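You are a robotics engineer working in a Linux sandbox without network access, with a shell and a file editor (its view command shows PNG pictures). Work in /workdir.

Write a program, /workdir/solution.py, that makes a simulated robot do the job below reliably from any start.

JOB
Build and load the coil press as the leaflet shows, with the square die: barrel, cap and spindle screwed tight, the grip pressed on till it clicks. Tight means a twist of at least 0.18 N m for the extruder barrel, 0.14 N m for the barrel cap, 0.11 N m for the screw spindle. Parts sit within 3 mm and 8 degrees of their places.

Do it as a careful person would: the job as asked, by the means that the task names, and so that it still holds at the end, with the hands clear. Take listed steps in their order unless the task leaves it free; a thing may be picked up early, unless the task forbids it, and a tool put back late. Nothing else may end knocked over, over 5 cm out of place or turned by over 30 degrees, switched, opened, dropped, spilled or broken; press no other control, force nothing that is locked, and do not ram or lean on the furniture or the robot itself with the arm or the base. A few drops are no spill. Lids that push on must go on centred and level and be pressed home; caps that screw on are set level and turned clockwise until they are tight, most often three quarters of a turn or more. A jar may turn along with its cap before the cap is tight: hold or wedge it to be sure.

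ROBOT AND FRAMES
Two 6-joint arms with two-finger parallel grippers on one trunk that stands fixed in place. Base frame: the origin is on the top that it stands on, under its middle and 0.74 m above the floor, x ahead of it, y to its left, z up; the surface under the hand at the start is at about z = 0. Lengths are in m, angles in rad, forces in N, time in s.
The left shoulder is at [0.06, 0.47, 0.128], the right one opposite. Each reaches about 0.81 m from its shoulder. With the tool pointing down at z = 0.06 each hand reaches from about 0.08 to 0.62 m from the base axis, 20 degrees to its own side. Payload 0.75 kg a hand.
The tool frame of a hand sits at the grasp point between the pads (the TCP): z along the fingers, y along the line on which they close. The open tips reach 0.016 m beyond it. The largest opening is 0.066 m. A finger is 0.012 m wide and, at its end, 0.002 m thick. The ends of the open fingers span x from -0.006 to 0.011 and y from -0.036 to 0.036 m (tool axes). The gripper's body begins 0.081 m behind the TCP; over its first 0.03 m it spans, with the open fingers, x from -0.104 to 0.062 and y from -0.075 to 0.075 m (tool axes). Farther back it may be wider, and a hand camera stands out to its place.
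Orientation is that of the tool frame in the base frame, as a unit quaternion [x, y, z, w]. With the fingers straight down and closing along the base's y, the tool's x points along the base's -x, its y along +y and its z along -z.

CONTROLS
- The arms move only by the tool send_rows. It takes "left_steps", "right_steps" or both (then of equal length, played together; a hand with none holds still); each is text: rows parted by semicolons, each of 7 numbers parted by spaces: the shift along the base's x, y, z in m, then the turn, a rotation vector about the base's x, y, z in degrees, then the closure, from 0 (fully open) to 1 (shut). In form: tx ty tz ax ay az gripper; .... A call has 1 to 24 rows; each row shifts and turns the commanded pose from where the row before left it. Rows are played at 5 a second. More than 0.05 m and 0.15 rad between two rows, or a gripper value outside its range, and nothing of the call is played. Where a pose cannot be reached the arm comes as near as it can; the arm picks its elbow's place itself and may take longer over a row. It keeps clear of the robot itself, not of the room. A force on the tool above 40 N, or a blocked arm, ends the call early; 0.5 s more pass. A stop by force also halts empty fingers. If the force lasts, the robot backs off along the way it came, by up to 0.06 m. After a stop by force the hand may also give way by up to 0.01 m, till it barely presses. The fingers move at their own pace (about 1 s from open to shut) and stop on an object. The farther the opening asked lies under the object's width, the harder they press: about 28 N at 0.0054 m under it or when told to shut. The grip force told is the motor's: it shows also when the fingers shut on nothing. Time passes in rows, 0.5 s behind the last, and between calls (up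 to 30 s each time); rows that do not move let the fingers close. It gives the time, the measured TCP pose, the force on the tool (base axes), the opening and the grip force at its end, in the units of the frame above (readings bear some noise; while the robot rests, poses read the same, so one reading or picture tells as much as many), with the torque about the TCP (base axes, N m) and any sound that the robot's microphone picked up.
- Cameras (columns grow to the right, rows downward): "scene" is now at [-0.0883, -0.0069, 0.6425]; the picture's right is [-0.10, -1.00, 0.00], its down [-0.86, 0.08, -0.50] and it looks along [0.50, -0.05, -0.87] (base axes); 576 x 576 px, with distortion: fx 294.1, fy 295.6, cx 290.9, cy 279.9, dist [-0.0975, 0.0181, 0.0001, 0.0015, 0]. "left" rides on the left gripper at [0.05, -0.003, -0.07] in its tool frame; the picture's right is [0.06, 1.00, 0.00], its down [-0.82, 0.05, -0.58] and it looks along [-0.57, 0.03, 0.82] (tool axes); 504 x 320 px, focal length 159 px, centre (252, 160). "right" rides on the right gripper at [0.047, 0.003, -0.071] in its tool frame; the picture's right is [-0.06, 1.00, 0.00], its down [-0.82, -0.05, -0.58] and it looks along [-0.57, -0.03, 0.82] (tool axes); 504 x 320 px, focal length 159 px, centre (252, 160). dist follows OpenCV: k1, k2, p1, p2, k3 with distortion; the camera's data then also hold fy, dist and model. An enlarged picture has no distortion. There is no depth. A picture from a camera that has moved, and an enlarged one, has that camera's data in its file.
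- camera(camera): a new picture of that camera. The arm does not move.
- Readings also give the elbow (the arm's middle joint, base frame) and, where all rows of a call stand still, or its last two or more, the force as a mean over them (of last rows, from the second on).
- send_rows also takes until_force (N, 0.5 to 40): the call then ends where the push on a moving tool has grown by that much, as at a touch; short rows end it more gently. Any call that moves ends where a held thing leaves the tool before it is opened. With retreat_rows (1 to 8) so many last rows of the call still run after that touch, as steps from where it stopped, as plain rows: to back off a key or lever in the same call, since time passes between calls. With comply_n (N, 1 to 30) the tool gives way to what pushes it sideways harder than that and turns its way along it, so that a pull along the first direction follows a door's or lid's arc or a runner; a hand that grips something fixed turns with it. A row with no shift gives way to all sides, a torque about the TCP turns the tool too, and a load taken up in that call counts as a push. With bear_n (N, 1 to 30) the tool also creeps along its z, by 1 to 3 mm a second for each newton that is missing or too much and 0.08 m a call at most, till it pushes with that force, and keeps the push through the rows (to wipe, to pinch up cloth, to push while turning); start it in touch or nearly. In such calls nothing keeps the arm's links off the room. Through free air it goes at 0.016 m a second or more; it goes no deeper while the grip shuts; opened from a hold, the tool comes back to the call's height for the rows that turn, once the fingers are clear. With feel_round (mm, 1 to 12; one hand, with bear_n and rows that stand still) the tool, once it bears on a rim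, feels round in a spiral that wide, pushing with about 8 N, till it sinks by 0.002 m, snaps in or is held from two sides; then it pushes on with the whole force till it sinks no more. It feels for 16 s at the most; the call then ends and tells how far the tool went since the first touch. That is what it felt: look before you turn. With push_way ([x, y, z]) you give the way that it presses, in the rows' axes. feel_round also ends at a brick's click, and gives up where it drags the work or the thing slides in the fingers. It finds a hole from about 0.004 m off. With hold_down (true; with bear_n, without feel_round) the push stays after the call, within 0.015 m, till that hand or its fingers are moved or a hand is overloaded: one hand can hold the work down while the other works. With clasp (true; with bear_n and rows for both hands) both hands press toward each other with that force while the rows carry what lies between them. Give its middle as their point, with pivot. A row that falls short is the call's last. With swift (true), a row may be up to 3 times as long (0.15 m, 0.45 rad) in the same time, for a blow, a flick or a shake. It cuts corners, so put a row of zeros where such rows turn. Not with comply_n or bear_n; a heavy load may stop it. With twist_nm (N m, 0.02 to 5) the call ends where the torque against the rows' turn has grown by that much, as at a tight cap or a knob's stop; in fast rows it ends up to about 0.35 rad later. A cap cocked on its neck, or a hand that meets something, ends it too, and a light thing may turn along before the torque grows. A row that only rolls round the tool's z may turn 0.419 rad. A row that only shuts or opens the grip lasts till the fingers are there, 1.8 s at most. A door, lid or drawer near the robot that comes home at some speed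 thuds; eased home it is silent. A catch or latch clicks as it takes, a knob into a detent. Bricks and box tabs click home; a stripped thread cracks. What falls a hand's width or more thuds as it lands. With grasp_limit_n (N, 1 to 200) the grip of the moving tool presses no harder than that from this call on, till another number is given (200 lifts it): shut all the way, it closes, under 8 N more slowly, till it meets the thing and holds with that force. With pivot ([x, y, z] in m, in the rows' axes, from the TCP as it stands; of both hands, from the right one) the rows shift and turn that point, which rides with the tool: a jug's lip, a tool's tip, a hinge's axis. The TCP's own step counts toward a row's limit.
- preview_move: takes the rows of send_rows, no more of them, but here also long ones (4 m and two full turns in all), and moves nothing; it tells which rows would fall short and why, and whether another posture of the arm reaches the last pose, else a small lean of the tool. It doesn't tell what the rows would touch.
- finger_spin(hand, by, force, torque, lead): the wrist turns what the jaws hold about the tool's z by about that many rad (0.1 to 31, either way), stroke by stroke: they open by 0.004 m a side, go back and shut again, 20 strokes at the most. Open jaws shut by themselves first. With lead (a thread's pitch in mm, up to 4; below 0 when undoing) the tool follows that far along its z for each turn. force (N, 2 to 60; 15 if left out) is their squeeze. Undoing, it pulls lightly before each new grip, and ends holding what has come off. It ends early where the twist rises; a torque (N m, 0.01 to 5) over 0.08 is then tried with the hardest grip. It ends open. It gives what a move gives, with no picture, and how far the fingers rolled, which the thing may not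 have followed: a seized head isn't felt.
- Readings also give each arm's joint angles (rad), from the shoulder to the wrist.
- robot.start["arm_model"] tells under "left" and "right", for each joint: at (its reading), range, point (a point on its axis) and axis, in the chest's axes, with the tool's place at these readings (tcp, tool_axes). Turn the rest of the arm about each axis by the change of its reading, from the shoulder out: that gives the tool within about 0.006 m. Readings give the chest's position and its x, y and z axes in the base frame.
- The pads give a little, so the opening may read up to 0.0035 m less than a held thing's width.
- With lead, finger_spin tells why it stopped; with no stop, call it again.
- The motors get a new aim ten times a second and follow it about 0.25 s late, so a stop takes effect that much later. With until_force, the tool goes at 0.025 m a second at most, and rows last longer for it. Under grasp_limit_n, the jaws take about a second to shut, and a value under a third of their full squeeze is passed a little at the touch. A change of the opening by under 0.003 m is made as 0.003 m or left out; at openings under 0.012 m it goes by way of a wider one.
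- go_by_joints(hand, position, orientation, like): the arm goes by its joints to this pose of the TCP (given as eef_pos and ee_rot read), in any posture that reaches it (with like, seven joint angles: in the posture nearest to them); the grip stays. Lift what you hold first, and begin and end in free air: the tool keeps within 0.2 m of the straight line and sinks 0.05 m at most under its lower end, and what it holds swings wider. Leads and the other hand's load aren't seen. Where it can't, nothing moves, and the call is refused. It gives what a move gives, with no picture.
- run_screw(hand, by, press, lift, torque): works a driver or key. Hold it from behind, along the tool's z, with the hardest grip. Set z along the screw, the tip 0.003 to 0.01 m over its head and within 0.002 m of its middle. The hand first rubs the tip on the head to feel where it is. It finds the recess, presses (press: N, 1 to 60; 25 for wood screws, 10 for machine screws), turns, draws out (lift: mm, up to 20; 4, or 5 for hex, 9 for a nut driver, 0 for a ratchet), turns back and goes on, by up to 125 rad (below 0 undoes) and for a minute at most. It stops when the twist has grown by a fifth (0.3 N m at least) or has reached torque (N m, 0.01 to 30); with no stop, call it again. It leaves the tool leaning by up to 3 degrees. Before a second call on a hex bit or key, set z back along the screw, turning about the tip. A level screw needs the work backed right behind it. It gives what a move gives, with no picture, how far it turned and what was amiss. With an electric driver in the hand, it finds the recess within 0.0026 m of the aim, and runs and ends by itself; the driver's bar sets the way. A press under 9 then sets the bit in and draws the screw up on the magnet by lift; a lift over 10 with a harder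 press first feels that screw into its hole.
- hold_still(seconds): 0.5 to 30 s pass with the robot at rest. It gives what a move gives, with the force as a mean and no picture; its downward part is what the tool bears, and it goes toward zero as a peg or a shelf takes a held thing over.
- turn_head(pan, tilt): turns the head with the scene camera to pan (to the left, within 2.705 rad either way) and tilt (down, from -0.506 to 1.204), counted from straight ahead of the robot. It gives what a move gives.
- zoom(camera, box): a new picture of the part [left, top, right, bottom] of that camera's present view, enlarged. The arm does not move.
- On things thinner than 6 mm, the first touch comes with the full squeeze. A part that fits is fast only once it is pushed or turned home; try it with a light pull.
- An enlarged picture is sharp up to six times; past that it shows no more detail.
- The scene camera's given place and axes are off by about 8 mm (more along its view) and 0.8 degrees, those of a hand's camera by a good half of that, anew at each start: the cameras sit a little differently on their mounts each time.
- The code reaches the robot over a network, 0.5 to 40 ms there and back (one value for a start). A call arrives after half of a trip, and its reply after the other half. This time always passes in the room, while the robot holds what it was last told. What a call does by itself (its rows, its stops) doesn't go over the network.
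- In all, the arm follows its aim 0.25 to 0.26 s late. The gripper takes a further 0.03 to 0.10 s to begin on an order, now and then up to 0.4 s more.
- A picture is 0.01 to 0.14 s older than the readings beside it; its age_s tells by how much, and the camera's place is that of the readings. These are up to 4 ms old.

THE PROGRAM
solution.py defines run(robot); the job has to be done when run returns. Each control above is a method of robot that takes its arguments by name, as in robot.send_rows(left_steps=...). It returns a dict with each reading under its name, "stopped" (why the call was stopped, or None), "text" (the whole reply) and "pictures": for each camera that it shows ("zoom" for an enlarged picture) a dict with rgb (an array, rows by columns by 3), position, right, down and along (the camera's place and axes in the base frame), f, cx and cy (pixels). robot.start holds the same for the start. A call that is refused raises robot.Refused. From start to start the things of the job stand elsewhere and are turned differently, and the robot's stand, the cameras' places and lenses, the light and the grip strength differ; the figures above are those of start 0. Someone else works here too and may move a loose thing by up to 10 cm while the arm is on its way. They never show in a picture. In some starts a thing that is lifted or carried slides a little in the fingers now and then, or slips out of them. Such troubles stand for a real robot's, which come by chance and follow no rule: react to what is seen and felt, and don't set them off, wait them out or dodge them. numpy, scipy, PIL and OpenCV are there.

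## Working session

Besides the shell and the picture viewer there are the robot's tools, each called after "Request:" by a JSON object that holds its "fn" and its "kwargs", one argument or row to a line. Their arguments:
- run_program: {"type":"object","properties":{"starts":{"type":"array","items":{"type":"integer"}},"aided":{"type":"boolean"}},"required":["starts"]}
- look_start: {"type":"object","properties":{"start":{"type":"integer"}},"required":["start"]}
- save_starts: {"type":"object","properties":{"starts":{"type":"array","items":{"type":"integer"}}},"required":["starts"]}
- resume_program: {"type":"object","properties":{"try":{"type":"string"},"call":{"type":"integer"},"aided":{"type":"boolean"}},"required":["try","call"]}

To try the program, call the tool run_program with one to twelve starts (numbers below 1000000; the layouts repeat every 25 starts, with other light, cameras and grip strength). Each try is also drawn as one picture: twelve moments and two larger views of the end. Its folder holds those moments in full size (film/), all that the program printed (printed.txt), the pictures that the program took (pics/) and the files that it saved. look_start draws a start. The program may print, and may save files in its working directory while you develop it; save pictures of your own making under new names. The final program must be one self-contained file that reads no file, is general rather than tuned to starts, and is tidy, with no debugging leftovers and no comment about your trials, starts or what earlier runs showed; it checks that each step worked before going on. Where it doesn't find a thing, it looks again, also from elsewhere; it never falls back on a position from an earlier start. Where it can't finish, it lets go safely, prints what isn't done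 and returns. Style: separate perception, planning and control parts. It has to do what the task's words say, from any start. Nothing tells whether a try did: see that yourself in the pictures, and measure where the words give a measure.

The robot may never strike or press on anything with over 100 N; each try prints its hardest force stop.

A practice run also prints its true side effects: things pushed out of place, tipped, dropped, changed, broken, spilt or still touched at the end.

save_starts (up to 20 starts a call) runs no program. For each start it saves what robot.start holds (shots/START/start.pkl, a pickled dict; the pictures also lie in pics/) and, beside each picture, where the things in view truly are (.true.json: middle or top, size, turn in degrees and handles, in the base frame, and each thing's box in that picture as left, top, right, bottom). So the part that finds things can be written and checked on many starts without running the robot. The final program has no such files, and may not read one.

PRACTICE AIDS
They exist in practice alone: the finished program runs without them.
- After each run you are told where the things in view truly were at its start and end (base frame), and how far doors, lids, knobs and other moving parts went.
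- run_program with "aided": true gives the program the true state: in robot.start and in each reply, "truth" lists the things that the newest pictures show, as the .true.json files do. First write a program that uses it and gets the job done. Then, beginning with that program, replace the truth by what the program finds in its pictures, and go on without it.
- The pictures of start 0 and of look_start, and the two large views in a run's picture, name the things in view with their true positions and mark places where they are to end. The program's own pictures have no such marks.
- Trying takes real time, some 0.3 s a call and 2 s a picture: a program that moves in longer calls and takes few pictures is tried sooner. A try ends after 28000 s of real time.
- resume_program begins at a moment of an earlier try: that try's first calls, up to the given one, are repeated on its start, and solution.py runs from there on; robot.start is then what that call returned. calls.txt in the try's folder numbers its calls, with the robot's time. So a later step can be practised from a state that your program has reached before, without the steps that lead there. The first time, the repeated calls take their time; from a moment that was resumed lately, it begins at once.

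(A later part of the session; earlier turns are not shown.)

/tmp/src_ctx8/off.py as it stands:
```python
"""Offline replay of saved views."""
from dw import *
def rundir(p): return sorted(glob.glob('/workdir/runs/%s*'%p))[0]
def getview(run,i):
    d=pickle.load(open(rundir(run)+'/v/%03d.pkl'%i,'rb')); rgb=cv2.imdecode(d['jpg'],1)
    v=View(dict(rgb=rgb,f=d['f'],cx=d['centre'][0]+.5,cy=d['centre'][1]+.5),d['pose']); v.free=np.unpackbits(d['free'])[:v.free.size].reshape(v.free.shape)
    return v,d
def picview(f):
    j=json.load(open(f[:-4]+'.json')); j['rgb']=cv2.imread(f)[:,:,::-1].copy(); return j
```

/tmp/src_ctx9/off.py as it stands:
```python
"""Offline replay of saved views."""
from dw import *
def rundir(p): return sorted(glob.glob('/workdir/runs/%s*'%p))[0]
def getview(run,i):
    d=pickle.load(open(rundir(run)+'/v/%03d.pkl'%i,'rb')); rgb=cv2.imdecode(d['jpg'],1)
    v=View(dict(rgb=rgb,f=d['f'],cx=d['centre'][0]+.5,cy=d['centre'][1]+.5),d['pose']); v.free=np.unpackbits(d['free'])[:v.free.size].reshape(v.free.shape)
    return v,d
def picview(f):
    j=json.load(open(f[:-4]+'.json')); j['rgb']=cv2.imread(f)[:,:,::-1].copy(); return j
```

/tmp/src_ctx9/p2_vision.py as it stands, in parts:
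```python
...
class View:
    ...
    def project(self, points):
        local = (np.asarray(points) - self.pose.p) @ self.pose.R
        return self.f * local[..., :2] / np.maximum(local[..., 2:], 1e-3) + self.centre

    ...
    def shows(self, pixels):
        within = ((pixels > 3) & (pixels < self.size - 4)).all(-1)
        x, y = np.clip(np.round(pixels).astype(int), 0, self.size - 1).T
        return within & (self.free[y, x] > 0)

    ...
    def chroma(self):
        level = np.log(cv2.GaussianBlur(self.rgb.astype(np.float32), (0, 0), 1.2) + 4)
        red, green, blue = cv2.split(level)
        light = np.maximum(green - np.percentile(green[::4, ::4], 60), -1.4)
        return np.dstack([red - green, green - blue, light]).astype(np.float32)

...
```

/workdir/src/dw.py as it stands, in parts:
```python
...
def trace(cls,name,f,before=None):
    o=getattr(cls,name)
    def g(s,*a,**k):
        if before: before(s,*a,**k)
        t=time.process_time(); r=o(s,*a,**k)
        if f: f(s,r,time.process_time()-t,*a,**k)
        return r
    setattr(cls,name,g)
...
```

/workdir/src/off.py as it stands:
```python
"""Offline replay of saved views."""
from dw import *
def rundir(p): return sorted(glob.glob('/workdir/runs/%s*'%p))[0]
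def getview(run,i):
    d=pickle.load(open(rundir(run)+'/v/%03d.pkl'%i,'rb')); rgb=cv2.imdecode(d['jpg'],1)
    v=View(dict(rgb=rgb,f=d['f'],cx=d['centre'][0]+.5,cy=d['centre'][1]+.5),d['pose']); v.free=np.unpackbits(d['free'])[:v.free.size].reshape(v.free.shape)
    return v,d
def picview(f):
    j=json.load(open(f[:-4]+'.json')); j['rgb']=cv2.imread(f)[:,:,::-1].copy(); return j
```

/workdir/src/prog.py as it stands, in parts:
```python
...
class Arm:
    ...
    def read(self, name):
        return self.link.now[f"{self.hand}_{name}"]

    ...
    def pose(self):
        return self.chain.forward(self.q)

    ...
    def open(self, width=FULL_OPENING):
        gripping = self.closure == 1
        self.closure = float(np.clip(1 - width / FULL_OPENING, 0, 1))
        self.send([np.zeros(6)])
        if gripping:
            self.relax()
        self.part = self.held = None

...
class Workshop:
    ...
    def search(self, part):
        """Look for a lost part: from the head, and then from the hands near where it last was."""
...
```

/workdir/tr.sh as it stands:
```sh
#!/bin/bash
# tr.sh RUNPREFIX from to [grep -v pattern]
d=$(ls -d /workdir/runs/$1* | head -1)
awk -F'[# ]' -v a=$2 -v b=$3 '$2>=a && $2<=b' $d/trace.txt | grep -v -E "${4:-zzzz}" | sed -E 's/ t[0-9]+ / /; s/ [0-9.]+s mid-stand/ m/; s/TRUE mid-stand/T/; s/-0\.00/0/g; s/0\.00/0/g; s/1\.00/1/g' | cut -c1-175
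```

View /workdir/view/a.png

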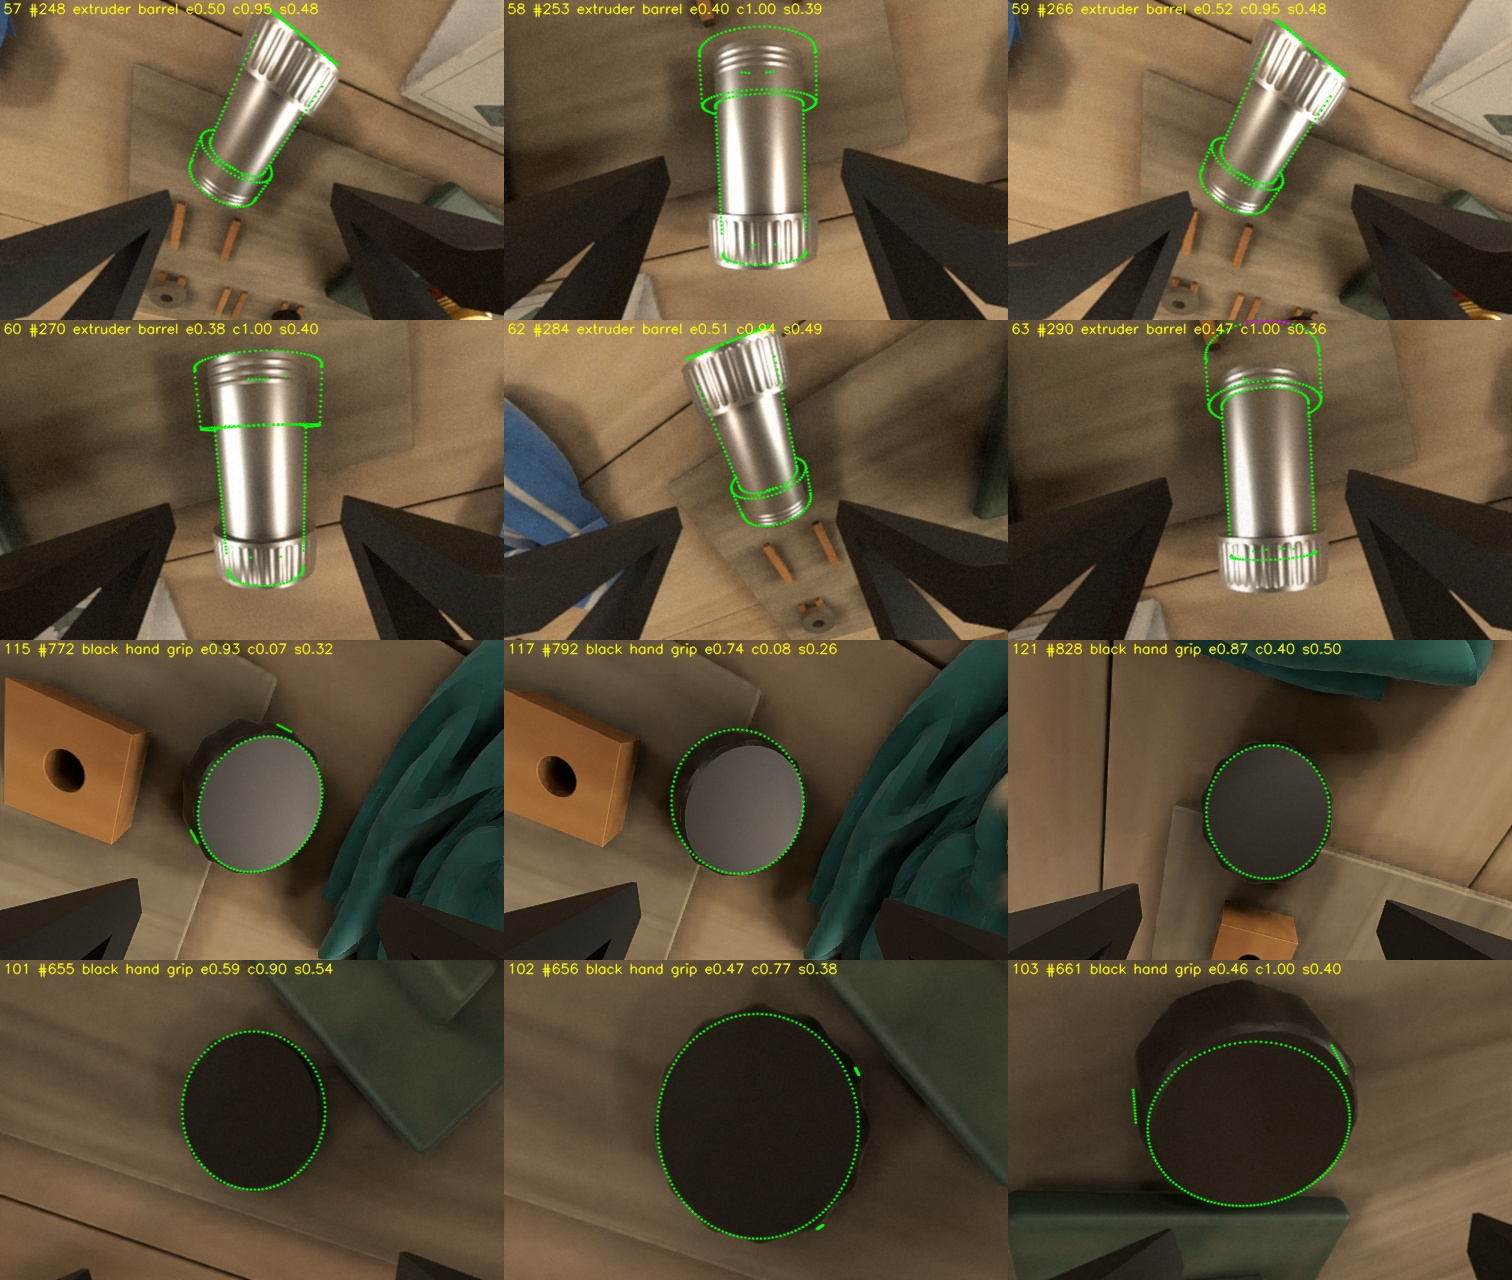

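```bash
cd /workdir && ./tr.sh 053_start194 650 682 "place [a-z]|delivery|on press|held" | cut -c1-170; cat > /tmp/v.py <<'E'
import sys; sys.path.insert(0,'/workdir/src')
from off import *
import re
for d in sorted(glob.glob('/workdir/runs/05[0-3]*')):
    T=open(d+'/trace.txt').read().split('\n')
    c=[int(m[1]) for l in T if (m:=re.search(r' c(\d+) . ck hand grip .* e0\.[6-9]\d c0\.[0-6]',l))]
    for i in c[:3]:
        v,D=getview(d.split('/')[-1],i); x,y=np.int32(v.project(D['result'].pose(GRIP.shape.core))).T
        k=v.shows(np.c_[x,y]); C=v.chroma[y[k],x[k]]
        print(d[-3:],i,'c%.2f'%D['result'].colour,np.round(np.percentile(C,[15,50,85],axis=0).T,2).tolist())
E
python /tmp/v.py; sed -n '/^def scan/,$p' src/p2_vision.py | sed -n '1,200p' | grep -n "likeness\|colour" 
```

```text
#655  c101 r ck hand grip [427.7 1.4 27.3](0.01 -0.36 0.93) e0.59 c0.90 s0.54 d [3.8 -1.1 14.2] m [-94.0 59.4 24.1] T [-95.0 56.0 10.0] y167 t0
#656  c102 r ck hand grip [427.2 -2.2 20.5](0 0 1) e0.47 c0.77 s0.38 d [-0.7 -0.0 -6.2] m [-94.7 59.4 17.9] T [-95.0 56.0 10.0] y167 t0
#656   ferry right 1.8 s cost 2.1
#656 PICK r black hand grip cost 2.1 lean 24 tool [ 0.39  0.33 -0.86] -> [427.6 -260.3 12.0](0 0 1)
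#661  c103 r ck hand grip [426.3 -2.4 12.8](0.02 -0.10 1) e0.46 c1 s0.40 d [-1.3 -2.1 -9.8] m [-95.3 58.2 10.2] T [-95.0 56.0 10.0] y167 t0
#661 >> Trouble: the black hand grip does not lie as it was seen.
#661 SEARCH black hand grip
#669 survey 7.6s
#673  c104 l ck hand grip [423.9 -3.4 22.5](0 0.07 1) e0.63 c0.88 s0.57 d [-0.5 -1.2 9.2] m [-98.0 58.8 19.9] T [-95.0 56.0 10.0] y167 t0
#673   ferry left 2.1 s cost 2.3
#673 PICK l black hand grip cost 2.3 lean 24 tool [ 0.26 -0.31 -0.91] -> [424.0 -0.3 12.0](0 0 1)
#677  c105 l ck hand grip [423.8 -0.7 14.0](0.01 -0.01 1) e0.72 c1 s0.70 d [-1.0 2.3 0.0] m [-98.0 60.7 11.4] T [-95.0 56.0 10.0] y167 t0
#680 shut 200 op 54.8 F 32
#682  c106 l ck hand grip [423.8 -0.6 53.6](0.01 -0.02 1) e0.67 c1 s0.59 d [0.4 -0.4 -1.4] m [-97.9 60.8 51.0] T [-95.0 56.0 51.0] y167 t1
#682 LAY l black hand grip [424.0 -0.3 12.0](0 0 1)
125 127 c0.40 [[0.06, 0.06, 0.07], [0.08, 0.1, 0.11], [-0.75, -0.6, -0.36]]
177 110 c0.67 [[0.07, 0.08, 0.09], [0.21, 0.22, 0.23], [-1.0, -0.78, -0.57]]
182 114 c0.16 [[0.07, 0.08, 0.09], [0.11, 0.12, 0.13], [-0.37, -0.22, -0.04]]
182 115 c0.07 [[0.07, 0.07, 0.08], [0.11, 0.11, 0.11], [-0.04, 0.11, 0.26]]
182 116 c0.19 [[0.07, 0.08, 0.09], [0.11, 0.12, 0.14], [-0.44, -0.3, -0.11]]
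190 149 c0.27 [[0.09, 0.09, 0.1], [0.11, 0.12, 0.13], [-0.61, -0.39, -0.13]]
5:    dull = part.colour in ("steel", "white")
7:    for pixel in peaks(view, part.colour, size, 20 if dull else 5):
10:            matches += [slide_to_match(view, part.shape, part.colour, guess,
20:    return [locate(view, part.shape, part.colour, group[:10 if dull else 4], 0, RESTING)
```

```bash
cd /workdir && ls -t exp | head -30; sed -n '/^def scan/,$p' src/p2_vision.py
```

```text
o9.py
o10.py
o8.py
o7.py
o3.py
__pycache__
p1.py
o6.py
o5.py
o4.py
o2.py
o1.py
n5.py
n4.py
n2.py
n3.py
n1.py
m2.py
m3.py
m1.py
k7.py
k6.py
k4.py
k5.py
k2.py
k3.py
k1.py
h4.py
h5.py
h3.py
def scan(view, part, floor):
    """The likeliest sightings of a loose part anywhere in a view; floor gives the support's height."""
    rise = min(part.height, part.width) / 2 + 0.008 * (part.height < 0.01)
    size = max(part.width, 0.036) / view.pixel_size(view.on_level(view.size / 2, 0))
    dull = part.colour in ("steel", "white")
    matches = []
    for pixel in peaks(view, part.colour, size, 20 if dull else 5):
        middle = view.on_level(pixel, floor(view.on_level(pixel, rise)) + rise)
        if view.ray(pixel)[2] < -0.3:
            matches += [slide_to_match(view, part.shape, part.colour, guess,
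                                       max(0.5 * part.height, 0.025))
                        for guess in attitudes(part, middle)]
    groups = []
    for _, pose in sorted(matches, key=lambda match: -match[0]):
        near = [group for group in groups if norm(part.middle(pose) - part.middle(group[0])) < 0.025]
        if near:
            near[0].append(pose)
        elif len(groups) < 3 + dull:
            groups.append([pose])
    return [locate(view, part.shape, part.colour, group[:10 if dull else 4], 0, RESTING)
            for group in groups]


def find_parts(view, parts, floor, refuted=()):
    """Poses of loose parts in a view, other than the (part, point) pairs known to be false.

    The parts that stand out most claim their places first and are then hidden.
    """
    places, steel = {}, [BARREL, SPINDLE, ROUND_DIE]
    tinted = [part for part in parts if part not in steel]
    for some, least in [(tinted, 0.5), *(([part], 0.4) for part in steel), (parts, 0.3)]:
        sightings = [(part, seen) for part in some if part in parts and part not in places
                     for seen in scan(view, part, floor)]
        for part, seen in sorted(sightings, key=lambda pair: -pair[1].score):
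            if (part not in places and seen.score > least
                    and view.shows(view.project(seen.pose(part.shape.core))).mean() > 0.5
                    and all(other is not part or norm(part.middle(seen.pose) - point) > 0.02
                            for other, point in refuted)):
                places[part] = seen.pose
                view.hide_body(part.shape, seen.pose, 1)
    return places


def find_flat(view, shape, point, radius, step=0.06):
    """A sighting of a shape that stands flat within radius of a point, turned by up to a half turn."""
    guesses = [Pose(rot_z(yaw), point) for yaw in np.arange(0, np.pi, step)]
    return locate(view, shape, None, guesses, radius, FLAT, keep=8)


def find_board(coarse, fine, point):
    """The board in overhead views, whose scale is off by as much as the camera's height is."""
    rough = find_flat(coarse, BOARD.shape, point, 0.33).pose
    guesses = [rough.turned(rot_z(yaw), rough.p).shifted(share * (coarse.pose.p - rough.p))
               for share in np.arange(-0.075, 0.076, 0.0125) for yaw in (-0.03, 0, 0.03)]
    slid = sorted((slide_to_match(coarse, BOARD.shape, None, guess, 0.06) for guess in guesses),
                  key=lambda match: -match[0])
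    fits = [locate(coarse, BOARD.shape, None, [pose], 0, LEVEL).pose for _, pose in slid[:8]]
    return max((locate(fine, BOARD.shape, None, [pose], 0.005, UPRIGHT) for pose in fits),
               key=lambda seen: seen.score)


def patches(mask, least):
    """The connected patches of a mask that have more than so many pixels, the largest first."""
    mask = cv2.morphologyEx(mask.astype(np.uint8), cv2.MORPH_OPEN, np.ones((3, 3)))
    _, labels, stats, _ = cv2.connectedComponentsWithStats(mask)
    areas = stats[1:, cv2.CC_STAT_AREA]
    return [labels == 1 + i for i in np.argsort(-areas) if areas[i] > least]


def leaflet_faces(pose):
    """The corners of the leaflet's foot and of its sheet."""
    return np.split(pose(LEAFLET_EDGES.lines.reshape(-1, 3)), [8])


def find_leaflet(table):
    """The leaflet's pose in a coarse overhead view, where it is the largest pale patch."""
    redness, yellowness = cv2.split(table.chroma[..., :2] - TABLE_HUE)
    pale = patches((redness + yellowness < -0.1) & (redness > -0.22) & (table.free > 0), 2000)
    if not pale:
        return None

    def misfit(pose):
        drawn = np.zeros(table.free.shape, np.uint8)
        for face in leaflet_faces(pose):
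            cv2.fillConvexPoly(drawn, cv2.convexHull(table.project(face).astype(np.int32)), 1)
        return (drawn != pale[0]).sum()

    below = table.pose.p * [1, 1, 0]
    ways = np.array([table.on_level(pixel, 0) for pixel in np.argwhere(pale[0])[::10, ::-1]]) - below
    middle = below + unit(ways.mean(0)) * (np.linalg.norm(ways, axis=1).min() + 0.096)
    guesses = [slide_to_match(table, LEAFLET_EDGES, None, Pose(rot_z(yaw), middle), 0.08)[1]
               for yaw in around(100)]
    return locate(table, LEAFLET_EDGES, None, sorted(guesses, key=misfit)[:4], 0, FLAT).pose


def find_stand(table, press, floor):
    """The stand in an overhead view, by its green foot and the shape that rises from it."""
    outline = stacked([(press, 0), (block(75, 55, 13.5), 0)])
    feet = [table.on_level(pixel, 0.03) for pixel in peaks(table, "green", 110, 2)]
    rough = max((find_flat(table, outline, [*foot[:2], floor(foot)], 0.04, 0.13) for foot in feet),
                key=lambda seen: seen.score)
    top = locate(table, press, None, [rough.pose], 0.025, FLAT).pose
    return max(rough, find_flat(table, outline, top.p, 0, 0.13), key=lambda seen: seen.score)


def find_cloths(table):
    """A mask of the large patches of an overhead view that are greener or bluer than wood."""
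    odd = ((table.chroma[..., 0] < TABLE_HUE[0] - 0.25) & (table.free > 0)).astype(np.uint8)
    cloths = np.zeros(odd.shape, np.uint8)
    for patch in patches(cv2.morphologyEx(odd, cv2.MORPH_CLOSE, np.ones((15, 15))), 4500):
        closed = cv2.morphologyEx(patch.astype(np.uint8), cv2.MORPH_CLOSE, np.ones((45, 45)))
        outlines, _ = cv2.findContours(closed, cv2.RETR_EXTERNAL, cv2.CHAIN_APPROX_SIMPLE)
        cv2.drawContours(cloths, outlines, -1, 1, -1)
    return cloths


def find_floor(table):
    """A mask of the rug that an overhead view shows beyond the table's edge."""
    warmth = cv2.blur(table.chroma[..., :2] - TABLE_HUE, (9, 9))
    grain = cv2.resize(cv2.blur(np.max(table.oriented_edges(2), axis=0), (9, 9)), table.size)
    rug = ((warmth > 0.04) & (warmth < 0.35)).all(2) & (grain > 0.25) & (table.free > 0)
    beyond = [patch for patch in patches(rug, 15000) if patch[:40].any() or patch[-40:].any()]
    return np.any([np.zeros(rug.shape), *beyond], axis=0).astype(np.uint8)


def find_mount(view, opening):
    """The hand camera's true pose in the tool frame, from where it sees the fingers."""
    guesses = [Pose(p=depth * view.pose.axis) for depth in np.arange(-0.02, 0.021, 0.002)]
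    fingers = locate(view, finger_outline(opening), None, guesses, 0.02,
                     np.repeat([0.006, 0.004], 3), keep=5)
    return fingers.pose.inv @ view.pose, fingers.edges


def fit_offsets(chain, sightings, surveyed):
    """Joint zero errors that make all sightings of an upright landmark agree, and its place.

    A sighting is the joint angles as read and the landmark's pose in the tool frame.
    """
    doubt = np.radians([2.5, 1.5, 1.5, 5, 4, 4])

    def misfit(unknown):
        offsets, place = unknown[:6], unknown[6:]
        seen = [chain.forward(q + offsets) @ pose for q, pose in sightings]
        return np.concatenate([offsets / doubt, (place - surveyed) / [0.008, 0.008, 0.003],
                               *(np.r_[(pose.p - place) / 0.0007, pose.axis[:2] / 0.008]
                                 for pose in seen)])

    fit = least_squares(misfit, np.r_[np.zeros(6), surveyed], x_scale=0.01)
    fit = least_squares(misfit, fit.x, x_scale=0.01, loss="soft_l1")
    return fit.x[:6], fit.x[6:], float(np.median(np.abs(fit.fun[9:])))
```

```bash
cd /workdir && grep -B3 -A2 "passed its limit" runs/053_start{177,194,188}/trace.txt | sed -E 's/runs.([0-9]+)_start([0-9]+).trace.txt-?/\2 /; s/ t[0-9]+ / /' | cut -c1-150; ./tr.sh 053_start179 105 140 "place [a-z]|delivery|on press|ruder stand" | cut -c1-160
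```

```text
177 #749 led in 0 [-1.6 -1.0 207.3] tilt 0.00 F [-22. -17.  -6.] op 55.1
177 #750  c120 r ck hand grip [525.3 -85.5 219.4](0.01 0.01 1.00) e0.74 c1.00 s0.47 d [-0.1 -0.1 0.0] 0.4s mid-stand [-1.7 -1.0 217.3] TRUE mid-stand 
177 #750   on press [-1.1 1.8 207.3](0.01 -0.01 1.00) yaw -131
177 :#751 STOP stopped in row 4 (right hand): the force on the tool passed its limit at 40 N (the readings are from after the
177 #751 TEXT ['heard: snap']
177 #751     foot [-1.9 -1.6 205.8] aim [-1.6 -1.0 205.3] tilt 0.00 F [6 3 4]
--
194 #293     foot [-2.6 1.1 159.4] aim [-1.7 1.9 160.0] tilt 0.15 F [-16  18  -6]
194 #294     foot [-1.5 2.2 159.4] aim [-1.6 1.8 159.8] tilt 0.15 F [-11  13  -5]
194 #295     foot [-3.0 3.6 147.3] aim [-1.6 1.9 150.0] tilt 0.17 F [ 21 -25   8]
194 :#296 STOP stopped in row 8 (left hand): the force on the tool passed its limit at 40 N (the readings are from after the 
194 #296     foot [-2.6 2.5 138.0] aim [1.6 -1.9 149.0] tilt 0.19 F [-17  20  -9]
194 #297     foot [0.0 -0.1 141.6] aim [0.7 -0.8 139.0] tilt 0.00 F [ 16 -20   2]
--
188 #92     foot [-1.1 -3.6 70.0] aim [-1.0 -4.4 72.5] tilt 0.35 F [-2 14  0]
188 #93     foot [-0.6 -4.4 73.8] aim [-0.9 -4.5 72.9] tilt 0.34 F [-1  9  0]
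188 #94     foot [-0.5 -2.0 63.1] aim [-0.9 -4.4 68.0] tilt 0.33 F [  3 -30   8]
188 :#95 STOP stopped in row 6 (left hand): the force on the tool passed its limit at 40 N (the readings are from after the 
188 #95     foot [-1.0 1.0 64.2] aim [1.0 4.9 68.0] tilt 0.32 F [-4 27 -6]
188 #96     foot [0.3 1.7 70.6] aim [0.8 3.9 67.0] tilt 0.15 F [  2 -30   2]
#105  c23 r square die [602.6 -276.6 61.9](-0.01 0.02 1) e0.78 c1 s0.66 d [-0.7 0.7 0.4] m [57.7 -219.5 54.8] T [54.0 -220.0 55.0] y91 t1
#105 held [11.2 -0.4 20.3](-0.65 0.01 -0.76) op 0.0357
#105 picked held [11.2 -0.4 20.3](-0.65 0.01 -0.76) op 0.0357
#107  c24 r stand [544.6 -56.8 11.7](0 -0.01 1) e0.72 c1 s0.45 d [-0.2 -0.0 0.2] 0.3s
#109  c25 r square die [546.3 -55.8 100.8](0 0 1) e0.79 c1 s0.67 d [0.1 0.0 -0.1] m [1.6 1.4 93.6] T [1.0 2.0 94.0] y90 t0
#109 held [11.2 -0.4 20.4](-0.65 0.01 -0.76) op 0.0357
#109 LEAD r square die lean 40 stretch 0.85 [0.0 0.0]
#110     foot [-3.6 -2.3 76.5] aim [-1.5 -2.0 78.0] tilt 0.15 F [-17 -14  -4]
#111     foot [-2.1 -1.7 76.8] aim [-1.5 -2.0 78.1] tilt 0.15 F [-14 -11  -1]
#112     foot [0.7 -0.7 78.9] aim [-1.4 -2.0 77.4] tilt 0.15 F [-15 -12  -2]
#113     foot [-1.9 -1.8 77.5] aim [-1.4 -2.0 77.7] tilt 0.16 F [-11  -9  -2]
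#114     foot [-2.1 -3.3 67.3] aim [-1.5 -2.0 68.0] tilt 0.14 F [ 9  6 15]
#115     foot [-0.5 -0.3 64.7] aim [1.5 2.0 67.0] tilt 0.15 F [-16 -12   4]
#116     foot [-0.8 -0.9 67.1] aim [0.6 0.8 63.0] tilt 0.01 F [16 12  3]
#116 led in 0 [-0.8 -0.9 67.1] tilt 0.01 F [16. 12.  3.] op 35.7
#117  c26 r square die [543.9 -58.1 79.7](-0.07 -0.10 0.99) e0.52 c1 s0.43 d [-0.3 -0.5 0.8] m [-1.2 -1.4 72.4] T [-1.0 -1.0 72.0] y90 t8
#117 >> The square die stayed on the rim.
#119  c27 r square die [543.0 -58.9 101.8](-0.12 -0.17 0.98) e0.78 c1 s0.71 d [0.3 0.4 0.5] m [-2.3 -2.4 94.4] T [-3.0 -2.0 94.0] y90 t12
#119 held [9.7 -0.4 20.9](-0.48 0.01 -0.88) op 0.0357
#119   ferry right 1.2 s cost 1.3
#119 LAY r square die [426.0 -361.0 12.0](0 0 1)
#121  c28 r square die [429.2 -364.1 50.1](0 0 1) e0.80 c1 s0.74 d [-0.1 -0.1 0.1] m [-115.5 -306.9 42.8] T [-121.0 -304.0 43.0] y101 t0
#121 held [9.8 -0.4 20.7](-0.47 0.01 -0.88) op 0.0357
#125 >> Trouble: the square die sat awry in the fingers.
#128  c29 r square die [426.0 -358.9 10.3](-0.07 -0.03 1) e0.80 c0.99 s0.80 d [0.1 0.5 -1.6] m [-119.0 -301.8 3.1] T [-125.0 -300.0 5.0] y103 t0
#128 PICK r square die cost 0.9 lean 40 tool [ 0.27  0.58 -0.77] -> [544.7 -57.2 79.7](0 0 1)
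#131  c30 r square die [425.5 -359.1 11.9](0 -0.01 1) e0.82 c1 s0.76 d [-0.0 -0.0 0.9] m [-119.2 -301.9 4.7] T [-125.0 -300.0 5.0] y103 t0
#133 shut 200 op 35.7 F 33
#135  c31 r square die [427.8 -360.0 52.4](0.01 -0.01 1) e0.80 c1 s0.73 d [0.5 -0.1 -0.2] m [-116.9 -302.9 45.2] T [-123.0 -300.0 45.0] y103 t1
#135 held [11.8 -0.1 21.5](-0.64 -0.01 -0.77) op 0.0357
#135 picked held [11.8 -0.1 21.5](-0.64 -0.01 -0.77) op 0.0357
#136 STOP stopped in row 11 (right hand): the held thing left the tool; the commanded pose is now the measured one
#136 >> Trouble: stopped in row 11 (right hand): the held thing left the tool; the commanded pose is now the measured one.
#137 >> Trouble: the square die slipped out of the fingers.
#137 SEARCH square die
```

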